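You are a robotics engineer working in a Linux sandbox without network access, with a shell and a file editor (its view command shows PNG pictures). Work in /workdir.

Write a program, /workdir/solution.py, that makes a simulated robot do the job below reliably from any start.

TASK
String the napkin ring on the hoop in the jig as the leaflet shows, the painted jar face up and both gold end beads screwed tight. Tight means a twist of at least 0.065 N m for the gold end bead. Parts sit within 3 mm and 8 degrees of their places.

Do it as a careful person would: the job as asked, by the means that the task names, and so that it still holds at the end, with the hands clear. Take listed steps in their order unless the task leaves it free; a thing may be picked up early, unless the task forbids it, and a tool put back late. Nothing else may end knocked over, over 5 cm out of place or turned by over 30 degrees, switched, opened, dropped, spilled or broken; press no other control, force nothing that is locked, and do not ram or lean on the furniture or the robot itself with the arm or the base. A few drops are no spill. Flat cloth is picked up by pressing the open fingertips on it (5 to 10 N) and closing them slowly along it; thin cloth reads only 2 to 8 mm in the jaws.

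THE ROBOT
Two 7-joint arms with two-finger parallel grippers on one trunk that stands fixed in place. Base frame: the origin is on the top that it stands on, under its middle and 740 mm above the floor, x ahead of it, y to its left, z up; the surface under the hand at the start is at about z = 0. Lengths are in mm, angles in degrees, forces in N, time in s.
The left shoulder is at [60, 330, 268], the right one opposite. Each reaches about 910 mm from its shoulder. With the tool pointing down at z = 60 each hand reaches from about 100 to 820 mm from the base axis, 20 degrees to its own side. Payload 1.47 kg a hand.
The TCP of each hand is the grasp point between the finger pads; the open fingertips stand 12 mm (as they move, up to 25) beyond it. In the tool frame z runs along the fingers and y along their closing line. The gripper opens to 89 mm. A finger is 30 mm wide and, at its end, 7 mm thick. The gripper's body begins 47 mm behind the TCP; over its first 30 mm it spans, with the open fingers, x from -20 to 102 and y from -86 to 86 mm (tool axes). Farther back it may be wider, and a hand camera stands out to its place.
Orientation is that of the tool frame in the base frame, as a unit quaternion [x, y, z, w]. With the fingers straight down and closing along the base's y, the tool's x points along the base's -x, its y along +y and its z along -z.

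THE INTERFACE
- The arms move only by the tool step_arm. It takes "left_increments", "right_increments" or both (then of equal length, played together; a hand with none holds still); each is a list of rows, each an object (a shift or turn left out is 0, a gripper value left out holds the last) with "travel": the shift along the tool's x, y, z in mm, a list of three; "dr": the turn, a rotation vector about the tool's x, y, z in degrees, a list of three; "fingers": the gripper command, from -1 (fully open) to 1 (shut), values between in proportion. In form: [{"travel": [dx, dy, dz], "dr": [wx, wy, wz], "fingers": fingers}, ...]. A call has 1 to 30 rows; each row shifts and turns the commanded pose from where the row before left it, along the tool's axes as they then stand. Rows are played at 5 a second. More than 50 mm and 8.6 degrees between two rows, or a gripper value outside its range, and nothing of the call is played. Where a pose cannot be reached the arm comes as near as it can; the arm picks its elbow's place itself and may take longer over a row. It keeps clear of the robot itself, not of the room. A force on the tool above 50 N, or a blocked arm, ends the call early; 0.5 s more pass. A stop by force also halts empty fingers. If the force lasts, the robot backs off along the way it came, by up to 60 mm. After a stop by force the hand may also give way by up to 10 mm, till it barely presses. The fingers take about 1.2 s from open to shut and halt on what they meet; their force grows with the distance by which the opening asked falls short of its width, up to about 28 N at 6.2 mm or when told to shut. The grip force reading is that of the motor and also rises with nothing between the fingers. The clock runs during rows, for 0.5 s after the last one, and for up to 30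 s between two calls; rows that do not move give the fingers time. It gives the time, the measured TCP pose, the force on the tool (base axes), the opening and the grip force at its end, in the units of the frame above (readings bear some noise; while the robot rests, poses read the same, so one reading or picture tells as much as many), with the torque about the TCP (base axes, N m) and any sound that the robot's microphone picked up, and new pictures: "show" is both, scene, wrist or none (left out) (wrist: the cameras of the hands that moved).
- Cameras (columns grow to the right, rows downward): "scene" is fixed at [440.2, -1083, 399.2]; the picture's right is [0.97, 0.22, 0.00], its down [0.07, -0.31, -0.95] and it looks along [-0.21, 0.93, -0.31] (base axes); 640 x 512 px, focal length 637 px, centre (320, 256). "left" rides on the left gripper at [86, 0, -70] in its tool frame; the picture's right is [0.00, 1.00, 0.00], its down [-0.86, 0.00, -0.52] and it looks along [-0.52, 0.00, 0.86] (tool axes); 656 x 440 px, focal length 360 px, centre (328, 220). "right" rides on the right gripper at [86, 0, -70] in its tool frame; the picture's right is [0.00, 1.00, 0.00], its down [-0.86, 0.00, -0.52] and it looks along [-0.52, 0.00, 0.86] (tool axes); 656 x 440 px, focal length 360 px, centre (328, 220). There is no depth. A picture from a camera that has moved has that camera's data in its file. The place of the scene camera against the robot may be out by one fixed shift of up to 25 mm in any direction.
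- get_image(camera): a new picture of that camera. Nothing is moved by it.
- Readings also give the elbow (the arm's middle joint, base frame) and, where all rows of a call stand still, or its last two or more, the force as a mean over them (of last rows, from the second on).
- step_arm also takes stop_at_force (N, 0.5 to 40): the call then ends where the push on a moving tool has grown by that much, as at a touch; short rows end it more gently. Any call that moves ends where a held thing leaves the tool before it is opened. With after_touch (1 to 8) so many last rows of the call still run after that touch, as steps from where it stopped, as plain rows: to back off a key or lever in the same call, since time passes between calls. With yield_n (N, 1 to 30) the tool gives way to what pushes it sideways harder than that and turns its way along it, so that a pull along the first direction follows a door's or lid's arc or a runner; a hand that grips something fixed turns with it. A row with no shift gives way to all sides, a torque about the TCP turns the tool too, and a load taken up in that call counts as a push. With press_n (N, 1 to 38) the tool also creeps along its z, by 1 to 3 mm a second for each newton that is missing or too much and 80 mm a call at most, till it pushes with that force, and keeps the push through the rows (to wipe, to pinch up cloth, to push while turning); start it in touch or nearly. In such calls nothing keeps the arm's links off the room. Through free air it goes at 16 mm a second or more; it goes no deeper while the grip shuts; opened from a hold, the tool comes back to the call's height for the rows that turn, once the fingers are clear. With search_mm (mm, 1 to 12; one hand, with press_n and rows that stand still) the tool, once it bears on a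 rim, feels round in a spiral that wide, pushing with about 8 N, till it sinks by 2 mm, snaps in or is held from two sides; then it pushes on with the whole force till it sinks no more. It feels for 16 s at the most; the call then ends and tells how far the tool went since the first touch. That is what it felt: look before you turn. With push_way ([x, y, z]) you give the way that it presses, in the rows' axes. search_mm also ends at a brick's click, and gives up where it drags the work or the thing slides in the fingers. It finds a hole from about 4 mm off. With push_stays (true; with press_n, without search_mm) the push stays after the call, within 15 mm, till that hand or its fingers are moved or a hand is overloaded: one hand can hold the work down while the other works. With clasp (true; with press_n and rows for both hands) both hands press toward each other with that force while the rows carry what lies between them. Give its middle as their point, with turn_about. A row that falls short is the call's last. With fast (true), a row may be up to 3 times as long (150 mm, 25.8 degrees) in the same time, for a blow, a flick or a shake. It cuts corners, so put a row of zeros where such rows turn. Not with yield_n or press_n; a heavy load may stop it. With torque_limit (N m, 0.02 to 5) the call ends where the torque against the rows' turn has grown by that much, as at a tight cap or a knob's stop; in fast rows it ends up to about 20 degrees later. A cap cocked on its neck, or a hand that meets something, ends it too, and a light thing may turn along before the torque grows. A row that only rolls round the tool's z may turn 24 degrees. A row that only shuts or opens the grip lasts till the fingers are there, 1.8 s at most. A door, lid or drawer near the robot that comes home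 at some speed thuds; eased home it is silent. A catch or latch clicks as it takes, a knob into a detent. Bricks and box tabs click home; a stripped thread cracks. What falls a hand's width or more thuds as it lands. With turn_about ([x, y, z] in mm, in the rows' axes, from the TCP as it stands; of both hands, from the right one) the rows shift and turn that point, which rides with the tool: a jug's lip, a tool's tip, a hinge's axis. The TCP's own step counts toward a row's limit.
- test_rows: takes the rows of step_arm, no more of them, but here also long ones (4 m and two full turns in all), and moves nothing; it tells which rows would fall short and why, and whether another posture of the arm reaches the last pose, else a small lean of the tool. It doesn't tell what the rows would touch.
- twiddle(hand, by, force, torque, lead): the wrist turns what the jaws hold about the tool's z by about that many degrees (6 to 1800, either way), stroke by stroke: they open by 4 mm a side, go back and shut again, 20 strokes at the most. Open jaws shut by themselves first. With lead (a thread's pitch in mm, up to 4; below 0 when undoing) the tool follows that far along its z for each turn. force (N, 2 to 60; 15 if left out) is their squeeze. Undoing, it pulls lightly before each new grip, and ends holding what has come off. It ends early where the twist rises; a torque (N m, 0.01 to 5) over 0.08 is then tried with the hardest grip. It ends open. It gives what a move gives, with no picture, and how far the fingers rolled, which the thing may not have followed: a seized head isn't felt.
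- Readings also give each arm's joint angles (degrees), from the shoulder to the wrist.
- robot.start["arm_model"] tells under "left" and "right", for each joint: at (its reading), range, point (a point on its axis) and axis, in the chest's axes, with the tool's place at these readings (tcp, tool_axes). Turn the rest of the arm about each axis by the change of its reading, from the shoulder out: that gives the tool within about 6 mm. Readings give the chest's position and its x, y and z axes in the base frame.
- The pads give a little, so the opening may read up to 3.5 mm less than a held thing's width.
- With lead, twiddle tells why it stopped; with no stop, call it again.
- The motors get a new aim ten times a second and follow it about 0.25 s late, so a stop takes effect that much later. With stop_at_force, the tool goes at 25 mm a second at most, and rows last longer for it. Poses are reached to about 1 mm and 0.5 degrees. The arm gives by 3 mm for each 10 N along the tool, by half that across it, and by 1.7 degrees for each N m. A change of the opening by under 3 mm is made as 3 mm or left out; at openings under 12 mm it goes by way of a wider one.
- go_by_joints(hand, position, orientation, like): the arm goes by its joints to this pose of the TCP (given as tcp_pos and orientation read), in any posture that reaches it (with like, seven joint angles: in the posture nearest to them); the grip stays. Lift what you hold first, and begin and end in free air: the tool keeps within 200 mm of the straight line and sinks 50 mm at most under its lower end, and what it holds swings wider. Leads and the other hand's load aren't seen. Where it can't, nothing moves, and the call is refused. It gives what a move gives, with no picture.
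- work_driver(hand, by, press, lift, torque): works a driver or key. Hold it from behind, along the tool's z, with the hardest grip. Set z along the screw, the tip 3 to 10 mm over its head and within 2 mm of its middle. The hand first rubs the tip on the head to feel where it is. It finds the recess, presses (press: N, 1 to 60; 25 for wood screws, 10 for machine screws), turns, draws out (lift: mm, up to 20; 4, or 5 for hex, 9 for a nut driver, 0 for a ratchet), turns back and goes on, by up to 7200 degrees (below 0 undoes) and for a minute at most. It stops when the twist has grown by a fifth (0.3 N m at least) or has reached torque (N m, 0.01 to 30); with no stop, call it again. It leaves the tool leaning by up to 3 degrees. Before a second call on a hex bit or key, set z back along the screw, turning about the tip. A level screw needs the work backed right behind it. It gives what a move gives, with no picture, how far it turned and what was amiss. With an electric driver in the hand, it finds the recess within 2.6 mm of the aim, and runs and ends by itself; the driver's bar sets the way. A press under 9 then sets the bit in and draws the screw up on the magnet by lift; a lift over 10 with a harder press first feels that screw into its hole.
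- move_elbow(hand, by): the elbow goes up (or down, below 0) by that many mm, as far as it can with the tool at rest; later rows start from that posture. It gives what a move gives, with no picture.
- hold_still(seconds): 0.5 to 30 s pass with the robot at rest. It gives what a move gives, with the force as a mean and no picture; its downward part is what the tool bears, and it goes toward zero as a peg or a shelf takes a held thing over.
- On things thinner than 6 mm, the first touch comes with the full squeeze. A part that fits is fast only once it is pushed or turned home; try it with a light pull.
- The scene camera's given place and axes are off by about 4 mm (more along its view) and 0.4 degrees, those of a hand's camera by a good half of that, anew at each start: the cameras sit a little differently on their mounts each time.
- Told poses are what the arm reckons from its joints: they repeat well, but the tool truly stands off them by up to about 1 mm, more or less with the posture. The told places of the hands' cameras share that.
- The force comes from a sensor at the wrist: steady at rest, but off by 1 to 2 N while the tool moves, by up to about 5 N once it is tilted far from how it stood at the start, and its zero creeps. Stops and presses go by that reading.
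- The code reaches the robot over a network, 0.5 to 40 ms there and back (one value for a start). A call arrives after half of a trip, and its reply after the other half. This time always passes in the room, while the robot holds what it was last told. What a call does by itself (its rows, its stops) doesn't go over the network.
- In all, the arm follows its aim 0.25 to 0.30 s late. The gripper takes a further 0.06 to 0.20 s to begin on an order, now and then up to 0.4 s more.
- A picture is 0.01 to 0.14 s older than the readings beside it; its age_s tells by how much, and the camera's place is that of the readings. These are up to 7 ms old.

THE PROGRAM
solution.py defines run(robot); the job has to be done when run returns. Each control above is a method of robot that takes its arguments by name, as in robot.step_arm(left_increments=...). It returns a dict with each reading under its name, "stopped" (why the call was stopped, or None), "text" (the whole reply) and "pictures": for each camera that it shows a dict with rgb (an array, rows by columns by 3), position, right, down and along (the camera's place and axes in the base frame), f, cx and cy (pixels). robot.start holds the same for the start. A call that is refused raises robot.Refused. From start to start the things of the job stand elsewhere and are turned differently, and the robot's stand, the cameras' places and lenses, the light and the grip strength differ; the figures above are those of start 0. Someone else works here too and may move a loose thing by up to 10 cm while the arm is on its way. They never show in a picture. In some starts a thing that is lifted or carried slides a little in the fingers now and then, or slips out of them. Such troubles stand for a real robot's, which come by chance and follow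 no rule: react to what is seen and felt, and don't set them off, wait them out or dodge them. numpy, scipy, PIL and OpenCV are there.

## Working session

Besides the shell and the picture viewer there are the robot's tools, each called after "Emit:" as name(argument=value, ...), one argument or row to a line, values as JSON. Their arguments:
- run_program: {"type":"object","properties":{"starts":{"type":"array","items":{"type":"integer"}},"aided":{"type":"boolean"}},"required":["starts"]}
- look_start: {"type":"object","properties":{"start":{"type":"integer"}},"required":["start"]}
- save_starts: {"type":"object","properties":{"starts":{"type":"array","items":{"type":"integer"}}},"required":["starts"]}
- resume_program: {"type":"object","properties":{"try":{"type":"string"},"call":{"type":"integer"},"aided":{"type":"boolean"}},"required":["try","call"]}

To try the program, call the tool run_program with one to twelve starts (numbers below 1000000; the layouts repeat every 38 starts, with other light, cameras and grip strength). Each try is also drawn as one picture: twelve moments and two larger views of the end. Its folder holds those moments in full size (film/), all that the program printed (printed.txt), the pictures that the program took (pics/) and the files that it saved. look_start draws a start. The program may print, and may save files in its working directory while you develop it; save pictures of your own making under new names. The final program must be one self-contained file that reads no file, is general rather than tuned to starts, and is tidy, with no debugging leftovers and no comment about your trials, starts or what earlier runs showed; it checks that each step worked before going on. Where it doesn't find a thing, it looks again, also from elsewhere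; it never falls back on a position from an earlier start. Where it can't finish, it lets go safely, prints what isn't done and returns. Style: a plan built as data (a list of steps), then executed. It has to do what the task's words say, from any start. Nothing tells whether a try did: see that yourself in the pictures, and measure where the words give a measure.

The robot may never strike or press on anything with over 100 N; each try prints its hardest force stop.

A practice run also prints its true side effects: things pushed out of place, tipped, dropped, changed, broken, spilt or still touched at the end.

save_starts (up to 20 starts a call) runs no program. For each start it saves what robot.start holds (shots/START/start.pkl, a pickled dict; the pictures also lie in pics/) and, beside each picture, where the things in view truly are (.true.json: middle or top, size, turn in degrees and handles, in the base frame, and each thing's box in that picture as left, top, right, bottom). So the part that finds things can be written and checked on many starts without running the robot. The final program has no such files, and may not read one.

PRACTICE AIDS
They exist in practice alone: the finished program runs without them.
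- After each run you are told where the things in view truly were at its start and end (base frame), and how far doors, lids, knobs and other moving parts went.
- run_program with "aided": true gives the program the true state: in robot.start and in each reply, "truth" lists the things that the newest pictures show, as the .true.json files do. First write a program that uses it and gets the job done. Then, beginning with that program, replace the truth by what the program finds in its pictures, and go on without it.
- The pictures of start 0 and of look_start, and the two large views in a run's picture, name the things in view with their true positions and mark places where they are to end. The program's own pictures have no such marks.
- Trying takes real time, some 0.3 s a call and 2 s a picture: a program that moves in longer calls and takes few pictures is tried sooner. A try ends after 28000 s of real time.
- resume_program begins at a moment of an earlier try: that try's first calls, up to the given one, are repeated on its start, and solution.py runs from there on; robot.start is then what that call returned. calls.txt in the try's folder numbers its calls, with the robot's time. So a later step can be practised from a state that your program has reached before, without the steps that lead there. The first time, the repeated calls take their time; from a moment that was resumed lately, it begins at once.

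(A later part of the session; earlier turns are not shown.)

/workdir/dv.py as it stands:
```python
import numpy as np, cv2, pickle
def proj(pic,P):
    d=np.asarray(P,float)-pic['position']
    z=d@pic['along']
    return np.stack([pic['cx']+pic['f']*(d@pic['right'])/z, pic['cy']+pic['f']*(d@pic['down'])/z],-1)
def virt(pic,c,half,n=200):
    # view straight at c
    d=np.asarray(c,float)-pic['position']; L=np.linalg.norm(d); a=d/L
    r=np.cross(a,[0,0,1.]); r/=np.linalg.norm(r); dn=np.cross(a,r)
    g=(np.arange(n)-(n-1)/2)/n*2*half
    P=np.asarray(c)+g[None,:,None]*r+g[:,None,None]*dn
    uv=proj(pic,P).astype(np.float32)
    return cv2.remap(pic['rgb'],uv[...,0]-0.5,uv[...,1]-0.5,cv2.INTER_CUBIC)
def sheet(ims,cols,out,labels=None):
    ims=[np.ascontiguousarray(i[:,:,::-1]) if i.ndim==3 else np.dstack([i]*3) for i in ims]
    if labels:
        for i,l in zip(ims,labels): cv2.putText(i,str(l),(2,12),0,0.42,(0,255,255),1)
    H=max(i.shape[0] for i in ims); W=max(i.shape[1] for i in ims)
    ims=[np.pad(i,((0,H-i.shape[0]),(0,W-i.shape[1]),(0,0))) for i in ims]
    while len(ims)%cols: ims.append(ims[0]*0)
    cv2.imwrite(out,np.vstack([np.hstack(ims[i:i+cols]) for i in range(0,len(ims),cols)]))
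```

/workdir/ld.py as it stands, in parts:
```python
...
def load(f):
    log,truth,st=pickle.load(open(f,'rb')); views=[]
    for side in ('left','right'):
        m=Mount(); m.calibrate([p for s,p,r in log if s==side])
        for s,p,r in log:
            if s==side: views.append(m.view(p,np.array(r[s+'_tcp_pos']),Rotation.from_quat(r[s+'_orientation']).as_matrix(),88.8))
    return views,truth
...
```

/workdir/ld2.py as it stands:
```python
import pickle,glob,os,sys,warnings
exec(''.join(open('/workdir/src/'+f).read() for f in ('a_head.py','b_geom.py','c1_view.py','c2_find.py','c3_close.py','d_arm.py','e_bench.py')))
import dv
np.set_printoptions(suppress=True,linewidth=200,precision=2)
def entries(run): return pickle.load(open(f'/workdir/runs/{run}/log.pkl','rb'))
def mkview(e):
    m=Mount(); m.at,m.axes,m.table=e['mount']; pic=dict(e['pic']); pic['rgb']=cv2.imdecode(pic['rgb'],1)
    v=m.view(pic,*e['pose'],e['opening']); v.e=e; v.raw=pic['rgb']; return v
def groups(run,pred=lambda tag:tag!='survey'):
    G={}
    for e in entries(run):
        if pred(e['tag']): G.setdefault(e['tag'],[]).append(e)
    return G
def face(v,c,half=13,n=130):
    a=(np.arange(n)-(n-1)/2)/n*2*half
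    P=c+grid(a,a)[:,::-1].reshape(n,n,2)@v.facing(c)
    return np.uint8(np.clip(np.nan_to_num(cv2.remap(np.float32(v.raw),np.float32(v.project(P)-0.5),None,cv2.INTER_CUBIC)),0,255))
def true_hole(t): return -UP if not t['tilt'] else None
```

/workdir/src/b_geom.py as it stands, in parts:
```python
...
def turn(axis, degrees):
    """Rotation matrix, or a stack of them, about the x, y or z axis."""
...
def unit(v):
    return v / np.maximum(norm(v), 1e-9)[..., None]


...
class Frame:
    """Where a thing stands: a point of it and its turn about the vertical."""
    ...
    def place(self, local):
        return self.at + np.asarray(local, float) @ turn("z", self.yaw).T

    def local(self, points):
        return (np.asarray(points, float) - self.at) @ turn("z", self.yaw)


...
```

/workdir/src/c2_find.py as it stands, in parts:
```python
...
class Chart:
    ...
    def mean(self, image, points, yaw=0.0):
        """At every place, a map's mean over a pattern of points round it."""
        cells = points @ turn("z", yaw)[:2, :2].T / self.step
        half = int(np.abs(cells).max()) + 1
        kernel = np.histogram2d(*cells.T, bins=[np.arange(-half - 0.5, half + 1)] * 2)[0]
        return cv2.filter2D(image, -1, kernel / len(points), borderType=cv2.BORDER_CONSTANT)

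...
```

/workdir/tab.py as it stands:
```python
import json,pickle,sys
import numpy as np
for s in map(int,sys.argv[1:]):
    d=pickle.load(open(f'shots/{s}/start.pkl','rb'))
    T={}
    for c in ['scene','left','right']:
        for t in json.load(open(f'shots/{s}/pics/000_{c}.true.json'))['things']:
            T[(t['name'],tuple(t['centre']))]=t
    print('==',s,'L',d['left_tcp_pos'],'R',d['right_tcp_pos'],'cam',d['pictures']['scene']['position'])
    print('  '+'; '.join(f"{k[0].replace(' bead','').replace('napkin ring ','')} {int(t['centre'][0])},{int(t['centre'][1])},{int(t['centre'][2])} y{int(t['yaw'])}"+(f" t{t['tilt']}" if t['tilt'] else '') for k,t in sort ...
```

```bash
cd /workdir; python3 tab.py $(seq 0 37) | grep -v '^==' | cut -c1-420
```

```text
  bead board 173,-67,12 y-45; blue 186,23,8 y86; blue 209,-228,8 y-172; brass hoop 308,-209,46 y-45; gold end 383,-301,6 y-138; gold end 496,-490,7 y-141 t90; jar medallion 436,-409,22 y-65; medallion board 412,-420,10 y-65; leaflet 578,-86,133 y-53; pink 190,-121,22 y-45; pink 192,-49,22 y-45; white 50,-98,8 y110; white 434,-195,8 y57
  blue 690,161,8 y149; blue 756,9,8 y79; brass hoop 435,80,46 y180; gold end 312,179,6 y12; gold end 362,47,6 y133; jar medallion 209,23,22 y179; medallion board 209,50,10 y179; leaflet 515,-140,133 y175; pink 598,99,22 y175; pink 644,43,22 y175; white 479,43,8 y-77; white 682,62,16 y-138
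  bead board 320,-140,12 y1; blue 206,12,8 y-143; blue 320,-166,22 y1; brass hoop 465,-80,46 y0; gold end 525,13,6 y-110; gold end 530,-244,14 y129; jar medallion 551,-150,22 y13; medallion board 558,-176,10 y13; leaflet 560,213,133 y10; pink 319,-114,22 y1; pink 370,-165,22 y1; white 270,-167,22 y1; white 625,52,8 y2
  bead board 634,187,12 y-154; blue 611,155,16 y-79; blue 786,-25,8 y-137; brass hoop 535,80,46 y180; gold end 330,4,6 y62; gold end 399,162,6 y0; jar medallion 398,38,22 y-180; medallion board 398,65,10 y-180; leaflet 518,-188,133 y162; pink 578,188,22 y-154; pink 645,164,22 y-154; white 588,3,8 y148; white 727,196,8 y91 t180
  bead board 281,261,12 y-76; blue 256,255,22 y-76; blue 294,316,22 y-76; brass hoop 220,35,46 y-90; gold end 188,34,6 y-131; gold end 321,-61,6 y-154; jar medallion 135,-141,22 y-53; leaflet 512,69,133 y-88; pink 269,207,22 y-76; pink 307,268,22 y-76; white 244,303,22 y-76; white 345,208,16 y66
  bead board 159,21,12 y-97; blue 133,24,22 y-97; blue 318,183,8 y23; brass hoop 270,-115,46 y-90; gold end 241,-205,6 y81; jar medallion 367,-308,22 y-78; medallion board 341,-314,10 y-78; leaflet 554,-28,133 y-88; pink 128,-26,22 y-97; pink 185,18,22 y-97; white 139,73,22 y-97; white 402,-169,8 y23
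  bead board 648,182,12 y169; blue 653,207,22 y169; blue 708,125,16 y-12; brass hoop 535,80,46 y180; gold end 260,84,6 y149; gold end 571,40,6 y27; jar medallion 357,108,22 y-173; medallion board 354,135,10 y-173; leaflet 595,-182,133 y167; pink 604,217,22 y169; pink 643,156,22 y169; white 449,125,8 y7 t66; white 702,198,22 y169
  blue 135,146,22 y-93; gold end 219,-165,6 y10; jar medallion 288,-274,22 y-86; medallion board 261,-276,10 y-86; leaflet 515,-69,133 y-91; white 215,26,8 y122; white 266,-42,8 y-121
  bead board 663,110,12 y-159; blue 536,104,8 y-111; blue 727,122,16 y-91; brass hoop 435,80,46 y180; gold end 213,204,6 y73; gold end 462,42,6 y-55; jar medallion 218,51,22 y-173; medallion board 214,78,10 y-173; leaflet 505,-180,133 y164; pink 607,116,22 y-159; pink 673,86,22 y-159; white 345,-3,8 y-1; white 687,148,16 y159
  bead board 285,-66,12 y4; blue 207,1,8 y-123 t90; blue 310,-171,8 y-61; brass hoop 465,-80,46 y0; gold end 557,23,6 y-110; gold end 578,55,6 y-81; jar medallion 695,-58,22 y-7; medallion board 692,-84,10 y-7; leaflet 558,189,133 y1; pink 283,-40,22 y4; pink 337,-89,22 y4; white 237,-95,22 y4; white 448,-25,8 y35
  bead board 253,159,12 y-122; blue 231,173,22 y-122; blue 313,227,8 y-4; brass hoop 220,-65,46 y-90; gold end 141,-138,6 y-82; jar medallion 236,-222,22 y-89; medallion board 209,-222,10 y-89; leaflet 497,16,133 y-86; pink 205,130,22 y-122; pink 275,145,22 y-122; white 273,187,16 y-112; white 355,-55,8 y50
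  bead board 138,-160,12 y-34; blue 32,-203,8 y-57; blue 87,4,8 y-74; brass hoop 237,-279,46 y-45; gold end 249,-447,6 y87; gold end 284,-406,6 y-47 t129; jar medallion 405,-373,22 y-63; leaflet 439,-65,133 y-28; pink 152,-138,22 y-34; pink 164,-209,22 y-34; white 108,-164,16 y59 t114; white 194,-166,22 y-34
  blue 752,154,22 y-179; blue 823,82,16 y146; brass hoop 535,80,46 y180; gold end 275,174,6 y5; gold end 525,0,6 y0; jar medallion 345,41,22 y-177; medallion board 344,68,10 y-177; leaflet 555,-145,133 y180; white 438,55,8 y81; white 589,152,8 y-136
  bead board 177,-34,12 y-79; blue 178,32,16 y-146; brass hoop 270,-115,46 y-90; gold end 188,-230,6 y149; gold end 405,-309,6 y110; jar medallion 339,-273,22 y-92; medallion board 312,-271,10 y-92; leaflet 550,-115,133 y-83; pink 161,-88,22 y-79; pink 202,-29,22 y-79; white 150,130,8 y55; white 320,-107,8 y-109
  bead board 349,-178,12 y-24; blue 196,14,8 y165; blue 329,-215,16 y68; brass hoop 465,-80,46 y0; gold end 491,-22,6 y66; gold end 655,-175,7 y129 t57; jar medallion 595,-59,22 y7; medallion board 599,-85,10 y7; leaflet 582,162,133 y-7; pink 359,-154,22 y-24; pink 384,-222,22 y-24; white 292,-181,22 y-24; white 375,-27,8 y38
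  bead board 695,62,12 y178; blue 707,72,16 y-4; blue 817,-15,8 y-177; brass hoop 535,80,46 y180; gold end 288,-39,6 y163; gold end 437,82,6 y-113 t180; jar medallion 329,143,22 y173; medallion board 332,170,10 y173; leaflet 672,-151,133 y180; pink 646,89,22 y178; pink 695,36,22 y178; white 524,18,8 y-18; white 688,147,8 y131
  bead board 361,404,12 y-149; blue 348,426,22 y-149; blue 507,316,8 y43; brass hoop 251,223,46 y-135; gold end 325,287,6 y26; medallion board 118,125,10 y-158; leaflet 497,69,133 y-133; pink 305,401,22 y-149; pink 374,381,22 y-149; white 380,248,8 y84; white 477,425,8 y31 t90
  bead board 224,-114,12 y6; blue 138,-14,8 y146 t66; blue 226,-140,22 y6; brass hoop 465,-80,46 y0; gold end 410,-9,6 y81; gold end 738,-177,6 y119; jar medallion 624,-116,22 y-28; medallion board 611,-140,10 y-28; leaflet 567,200,133 y5; pink 221,-88,22 y6; pink 276,-135,22 y6; white 177,-145,22 y6; white 378,-77,8 y-45
  blue 73,27,8 y-135 t114; blue 239,-120,8 y72 t114; brass hoop 308,-209,46 y-45; gold end 252,-192,6 y62; gold end 563,-320,6 y-128; jar medallion 470,-252,22 y-27; medallion board 458,-276,10 y-27; leaflet 575,-106,133 y-49; pink 184,-6,22 y-26; pink 206,-75,22 y-26; white 116,-31,22 y-26; white 406,-143,8 y10
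  bead board 161,-8,12 y-54; blue 140,-23,22 y-54; blue 184,100,8 y10; brass hoop 272,-173,46 y-45; gold end 325,-238,6 y22; gold end 365,-407,14 y-62; jar medallion 397,-326,22 y-62; medallion board 373,-339,10 y-62; leaflet 483,25,133 y-30; pink 169,-64,22 y-54; pink 182,7,22 y-54; white 110,17,22 y-54; white 392,-153,8 y175
  bead board 706,157,12 y-159; blue 683,202,16 y-30; blue 811,134,8 y-19 t90; brass hoop 535,80,46 y180; gold end 259,154,6 y89; gold end 631,24,6 y65; jar medallion 369,135,22 y-177; medallion board 367,162,10 y-177; leaflet 571,-171,133 y-174; pink 650,163,22 y-159; pink 715,133,22 y-159; white 548,-11,8 y-130; white 743,199,22 y-159
  bead board 239,-210,12 y-25; blue 199,-139,16 y-19; blue 218,-272,8 y-130; brass hoop 415,-80,46 y0; gold end 471,-182,6 y13; gold end 681,-135,6 y-106; jar medallion 593,-82,22 y14; medallion board 599,-108,10 y14; leaflet 345,155,133 y3; pink 250,-187,22 y-25; pink 274,-255,22 y-25; white 312,-94,8 y104; white 433,-21,8 y139
  bead board 212,123,12 y-89; blue 391,159,8 y-19; brass hoop 270,-115,46 y-90; gold end 300,-382,6 y60; jar medallion 235,-272,22 y-104; leaflet 572,-132,133 y-99; pink 186,72,22 y-89; pink 238,123,22 y-89; white 185,172,22 y-89; white 384,-78,8 y-161
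  bead board 695,209,12 y-167; blue 770,180,16 y-77; blue 822,-36,8 y140; brass hoop 535,80,46 y180; gold end 271,-6,6 y114; gold end 418,44,6 y100; jar medallion 324,105,22 y-157; medallion board 313,130,10 y-157; leaflet 572,-225,133 y-164; pink 640,223,22 y-167; pink 701,184,22 y-167; white 635,-7,8 y-155; white 737,246,22 y-167
  bead board 161,-38,12 y-44; blue 74,-87,8 y142; blue 153,105,8 y-120; brass hoop 272,-173,46 y-45; gold end 237,-302,6 y-176; gold end 439,-397,6 y57; jar medallion 307,-322,22 y-29; medallion board 294,-346,10 y-29; leaflet 438,-6,133 y-49; pink 178,-19,22 y-44
  blue 124,-46,8 y-66; blue 147,-250,8 y-114; brass hoop 237,-279,46 y-45; gold end 204,-309,6 y48; gold end 440,-482,6 y19; jar medallion 339,-398,22 y-52; medallion board 318,-414,10 y-52; leaflet 490,-162,133 y-34; white 125,-204,8 y-45; white 223,-199,8 y134
  bead board 188,34,12 y-35; blue 71,-94,8 y87; blue 103,104,8 y-99; brass hoop 272,-173,46 y-45; gold end 330,-298,6 y-175; gold end 393,-361,14 y-104; jar medallion 445,-289,22 y-55; medallion board 422,-305,10 y-55; leaflet 535,-24,133 y-51; pink 203,55,22 y-35; pink 213,-17,22 y-35; white 132,41,22 y-35; white 354,-70,8 y-56
  bead board 163,80,12 y-58; blue 141,67,22 y-58; blue 191,163,8 y137 t90; gold end 185,-337,14 y88; gold end 356,-149,6 y126; jar medallion 259,-266,22 y-78; medallion board 233,-272,10 y-78; leaflet 516,-44,133 y-96; white 315,-117,8 y-127
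  bead board 281,-56,12 y2; blue 173,-44,8 y116; blue 258,-121,8 y-50; brass hoop 465,-80,46 y0; gold end 542,-161,6 y23; gold end 710,-178,6 y-154; jar medallion 616,-8,22 y-27; medallion board 604,-32,10 y-27; leaflet 539,168,133 y1; pink 281,-30,22 y2; pink 332,-80,22 y2; white 320,-165,8 y-157; white 422,-14,8 y-63
  bead board 618,182,12 y149; blue 631,205,22 y149; blue 804,-8,8 y-42; brass hoop 535,80,46 y180; gold end 264,133,6 y-163; gold end 360,-34,6 y7; jar medallion 434,173,22 y-164; medallion board 427,199,10 y-164; leaflet 619,-168,133 y-179; pink 589,230,22 y149; pink 605,160,22 y149; white 528,-35,8 y-143; white 681,216,8 y-89
  bead board 138,-103,12 y-45; blue 88,-18,8 y-153; blue 162,-308,8 y3; brass hoop 272,-244,46 y-45; gold end 481,-294,6 y-133; gold end 486,-407,6 y23; jar medallion 400,-342,22 y-69; medallion board 375,-351,10 y-69; leaflet 520,-99,133 y-46; pink 155,-156,22 y-45; pink 156,-84,22 y-45; white 68,-199,8 y159; white 377,-156,8 y-11
  bead board 700,176,12 y-149; blue 664,243,8 y59 t90; blue 784,-36,8 y96; brass hoop 535,80,46 y180; gold end 309,-25,6 y79; gold end 443,171,6 y-5; jar medallion 365,156,22 y163; medallion board 374,182,10 y163; leaflet 619,-195,133 y170; pink 644,173,22 y-149; pink 713,154,22 y-149; white 623,50,8 y144; white 730,224,22 y-149
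  blue 114,97,8 y87; blue 157,-141,16 y75; brass hoop 272,-173,46 y-45; gold end 223,-102,6 y-160; gold end 523,-285,6 y109; jar medallion 337,-330,22 y-40; medallion board 320,-350,10 y-40; leaflet 525,-23,133 y-63; pink 131,-258,22 y-69; white 104,-196,16 y138; white 295,-88,8 y82
  blue 63,-158,22 y-35; blue 148,3,8 y8; brass hoop 272,-244,46 y-45; gold end 211,-221,6 y-153; gold end 357,-158,6 y-90; jar medallion 427,-419,22 y-78; medallion board 400,-425,10 y-78; leaflet 481,-40,133 y-48; pink 93,-115,22 y-35; pink 104,-187,22 y-35; white 22,-129,22 y-35; white 134,-144,22 y-35
  bead board 138,-103,12 y-45; blue 59,-127,8 y-63; blue 91,-11,8 y35; brass hoop 272,-244,46 y-45; gold end 469,-279,6 y30; gold end 504,-286,6 y154; jar medallion 455,-420,22 y-79; medallion board 429,-425,10 y-79; leaflet 490,-85,133 y-45; pink 155,-156,22 y-45; pink 156,-84,22 y-45; white 84,-86,22 y-45; white 249,-149,8 y118
  bead board 111,-131,12 y-28; blue 120,10,8 y-69; blue 168,-104,16 y122; brass hoop 272,-244,46 y-45; gold end 196,-206,6 y-135; gold end 455,-448,6 y-51; jar medallion 411,-318,22 y-53; medallion board 390,-334,10 y-53; leaflet 440,-21,133 y-30; pink 123,-108,22 y-28; pink 143,-177,22 y-28; white 54,-130,22 y-28; white 338,-207,8 y117
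  bead board 138,-103,12 y-45; blue 139,6,8 y-27; blue 172,-218,8 y33; brass hoop 272,-244,46 y-45; gold end 303,-397,6 y143; gold end 377,-466,6 y89; jar medallion 441,-325,22 y-62; medallion board 417,-338,10 y-62; leaflet 408,-1,133 y-39; pink 155,-156,22 y-45; pink 156,-84,22 y-45; white 264,-185,8 y157; white 351,-214,8 y2
  bead board 138,-103,12 y-45; blue 62,-164,8 y37; blue 101,43,8 y33; brass hoop 272,-244,46 y-45; gold end 307,-425,6 y-70; gold end 496,-336,6 y-10; jar medallion 419,-384,22 y-33; medallion board 405,-407,10 y-33; leaflet 496,-64,133 y-34; pink 155,-156,22 y-45; pink 156,-84,22 y-45; white 115,-226,8 y-36; white 346,-322,8 y121
```

```bash
cd /workdir; cat > t_leaf.py <<'E'
from ld2 import *
import json
ims=[]
for f in sorted(glob.glob('runs/010_start*/log.pkl')):
    log,truth,st=pickle.load(open(f,'rb'))
    t=[t for t in truth if 'leaflet' in t['name']][0]
    best=None
    for flip in (0,180):
        F=Frame(np.array([t['centre'][0],t['centre'][1],0.]),t['yaw']+flip)
        u=np.linspace(-215,215,430); w=np.linspace(1,0,300)
        P=F.place(np.stack([u[None,:]+0*w[:,None],-96.5+135*w[:,None]+0*u[None,:],265*w[:,None]+0*u[None,:]],-1))
        n=turn('z',F.yaw)@unit(np.array([0,-265,135.]))
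        hoop=[t for t in truth if 'hoop' in t['name']][0]
        if F.local(hoop['centre'])[1]>0: continue
        for s,p,r in log:
            uv=dv.proj(p,P); ok=((uv>0)&(uv<[656,440])).all(-1)&((P-p['position'])@p['along']>0)
            c=unit(np.array(p['position'])-P[150,215])@n
            sc=ok.mean()*max(c,0)**0.5
            if best is None or sc>best[0]: best=(sc,cv2.remap(p['rgb'],np.float32(uv[...,0]),np.float32(uv[...,1]),cv2.INTER_CUBIC))
    ims.append(best[1])
dv.sheet(ims,4,'v/a.png')
E
python3 t_leaf.py
```

```text
(no output)
```

View /workdir/v/a.png

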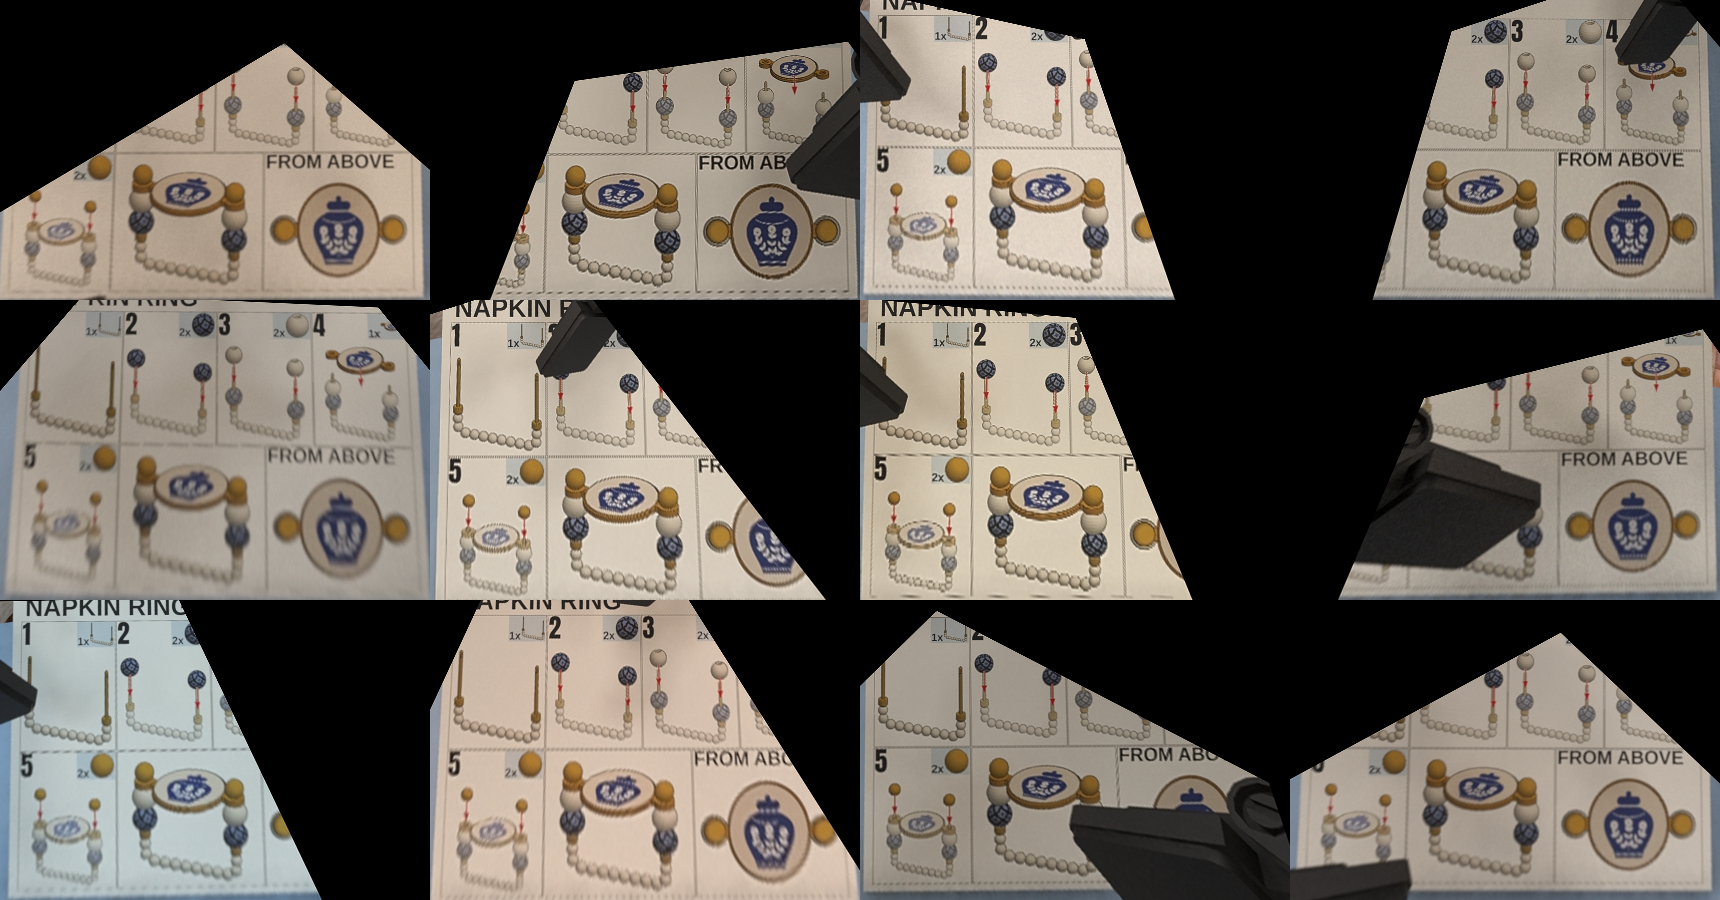

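```bash
cd /workdir; cat > t_old.py <<'E'
from ld2 import *
ims=[];lab=[]
for run in ('011_start2','012_start2','013_start2'):
    try: L=pickle.load(open(f'runs/{run}/log.pkl','rb'))
    except Exception as e: print(run,e); continue
    for i,(tag,side,pic,r,truth) in enumerate(L):
        print(run,i,tag,side,r[side+'_tcp_pos'],r[side+'_gripper_width'])
        ims.append(pic['rgb']); lab.append(f'{run[:3]} {i} {tag}')
print(len(ims))
dv.sheet([cv2.resize(i,None,fx=.6,fy=.6,interpolation=cv2.INTER_AREA) for i in ims],5,'v/a.png',lab)
E
python3 t_old.py
```

```text
011_start2 0 held right [205.9, 11.9, 119.3] 17.2
011_start2 1 over right [429.8, -80.3, 113.3] 17.2
011_start2 2 in right [429.7, -80.2, 99.1] 17.2
011_start2 3 done right [429.9, -79.7, 137.0] 30.4
011_start2 4 held right [319.9, -165.8, 132.9] 16.8
011_start2 5 over right [502.2, -80.0, 113.0] 16.8
011_start2 6 in right [501.6, -80.3, 99.6] 16.8
011_start2 7 done right [501.8, -80.5, 136.0] 29.6
012_start2 0 over right [430.3, -80.2, 117.6] 17.2
012_start2 1 done right [429.4, -80.2, 136.3] 30.4
012_start2 2 over right [499.6, -80.1, 116.9] 16.8
012_start2 3 done right [499.7, -80.0, 135.9] 29.6
012_start2 4 over right [430.0, -79.9, 117.4] 16.4
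012_start2 5 done right [430.2, -79.9, 152.4] 30.4
012_start2 6 over right [499.7, -80.4, 117.3] 16.4
012_start2 7 done right [499.5, -80.5, 153.1] 29.6
012_start2 8 med right [550.8, -150.3, 128.2] 57.6
012_start2 9 medover right [464.8, -79.9, 105.0] 57.6
012_start2 10 medin right [465.4, -79.8, 89.1] 57.6
012_start2 11 done right [465.1, -80.5, 158.8] 72.4
012_start2 12 gold right [525.0, 12.6, 118.1] 0.0
012_start2 13 goldover right [429.9, -80.4, 115.2] 0.0
012_start2 14 goldin right [430.2, -79.8, 104.6] 0.0
012_start2 15 tw right [430.1, -79.8, 104.6] 0.0
012_start2 16 tw right [430.1, -79.8, 104.6] 0.0
012_start2 17 tw right [430.1, -79.8, 104.6] 0.0
012_start2 18 tw right [430.1, -79.8, 104.6] 0.0
012_start2 19 tw right [430.1, -79.8, 104.6] 0.0
012_start2 20 tw right [430.1, -79.8, 104.6] 0.0
013_start2 0 gold right [524.6, 12.9, 117.2] 13.7
013_start2 1 goldover right [429.7, -79.6, 114.9] 13.7
013_start2 2 goldin right [429.8, -79.4, 104.5] 13.7
013_start2 3 tw right [429.6, -80.3, 104.2] 21.2
013_start2 4 tw right [429.3, -80.4, 103.0] 21.2
013_start2 5 tw right [430.3, -80.8, 101.6] 20.4
013_start2 6 tw right [430.4, -80.9, 101.5] 21.2
36
```

View /workdir/v/a.png

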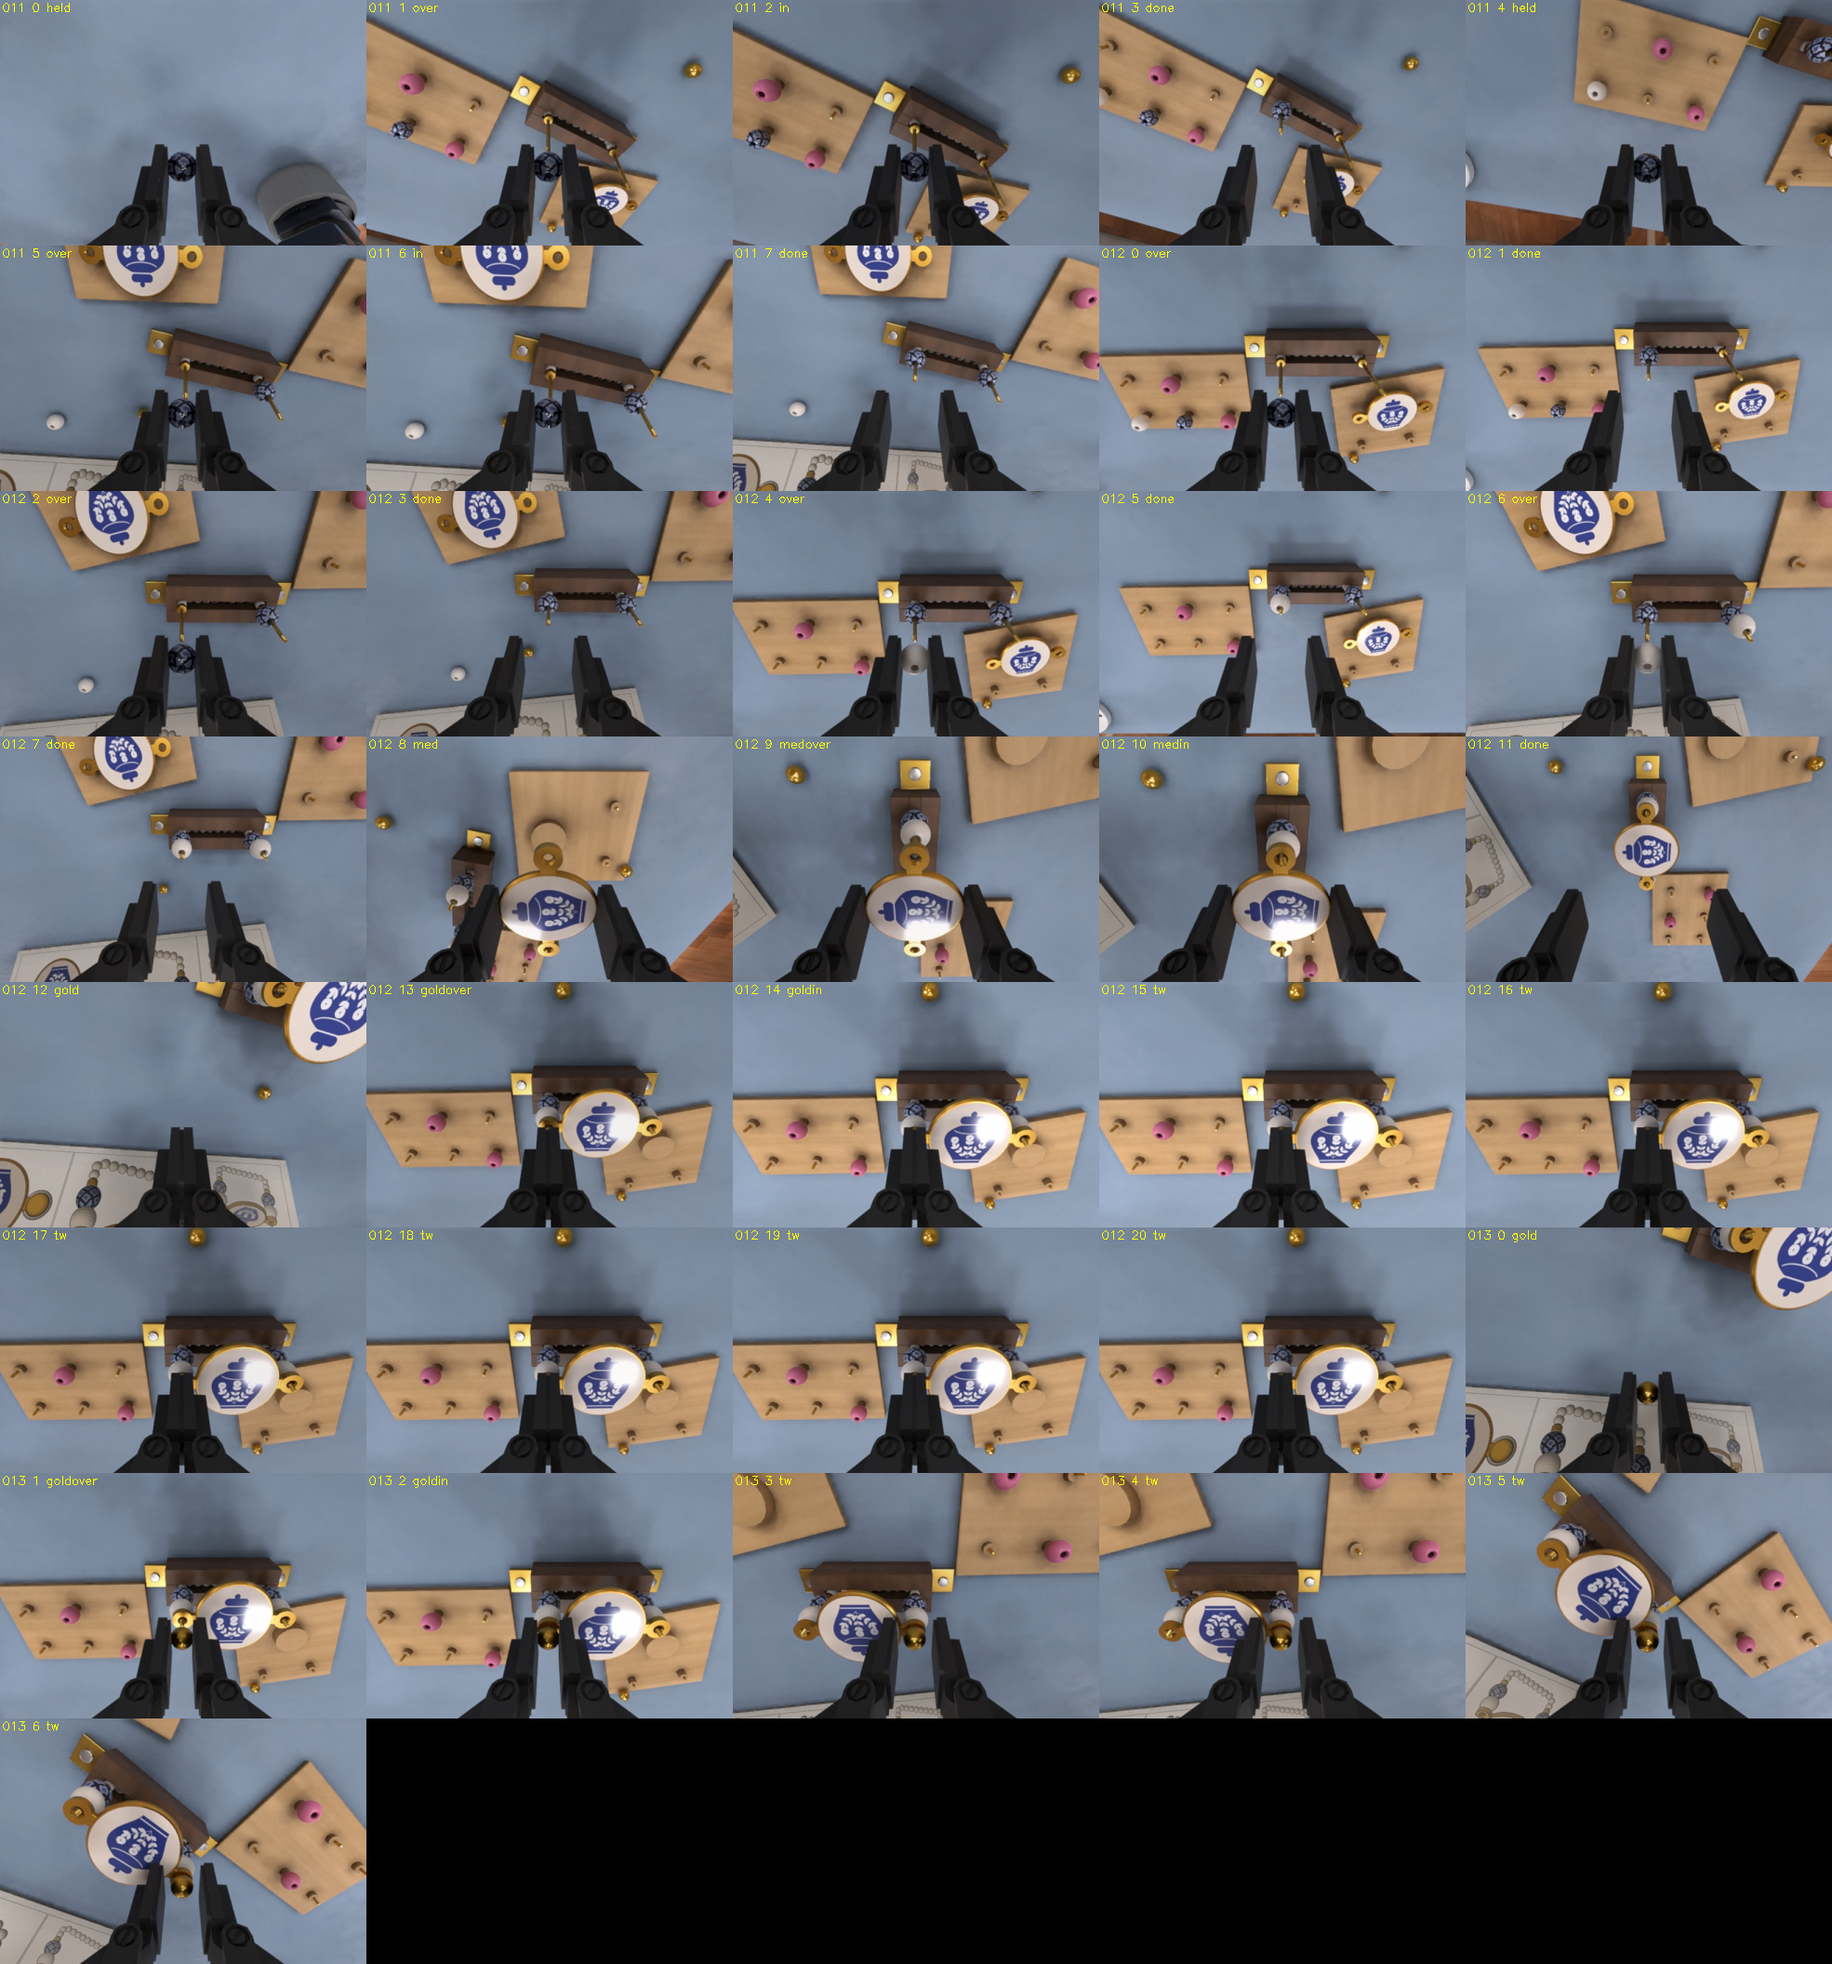

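```bash
cd /workdir; cat > t_old2.py <<'E'
from ld2 import *
ims=[];lab=[]
def crop(run,i,x,y,h=60,s=4):
    L=pickle.load(open(f'runs/{run}_start2/log.pkl','rb')); im=L[i][2]['rgb']
    im=np.pad(im,((100,100),(100,100),(0,0)))
    ims.append(cv2.resize(im[y-h+100:y+h+100,x-h+100:x+h+100],None,fx=s,fy=s,interpolation=cv2.INTER_CUBIC)); lab.append(f'{run} {i}')
crop('012',0,328,265);crop('012',0,490,250);crop('012',4,328,270);crop('012',6,490,240)
crop('012',7,328,200);crop('012',9,328,200);crop('012',9,328,360);crop('012',11,328,200,80,3)
crop('013',1,328,275);crop('013',1,500,265);crop('013',4,328,280);crop('013',4,130,280)
dv.sheet(ims,4,'v/a.png',lab)
E
python3 t_old2.py
```

```text
(no output)
```

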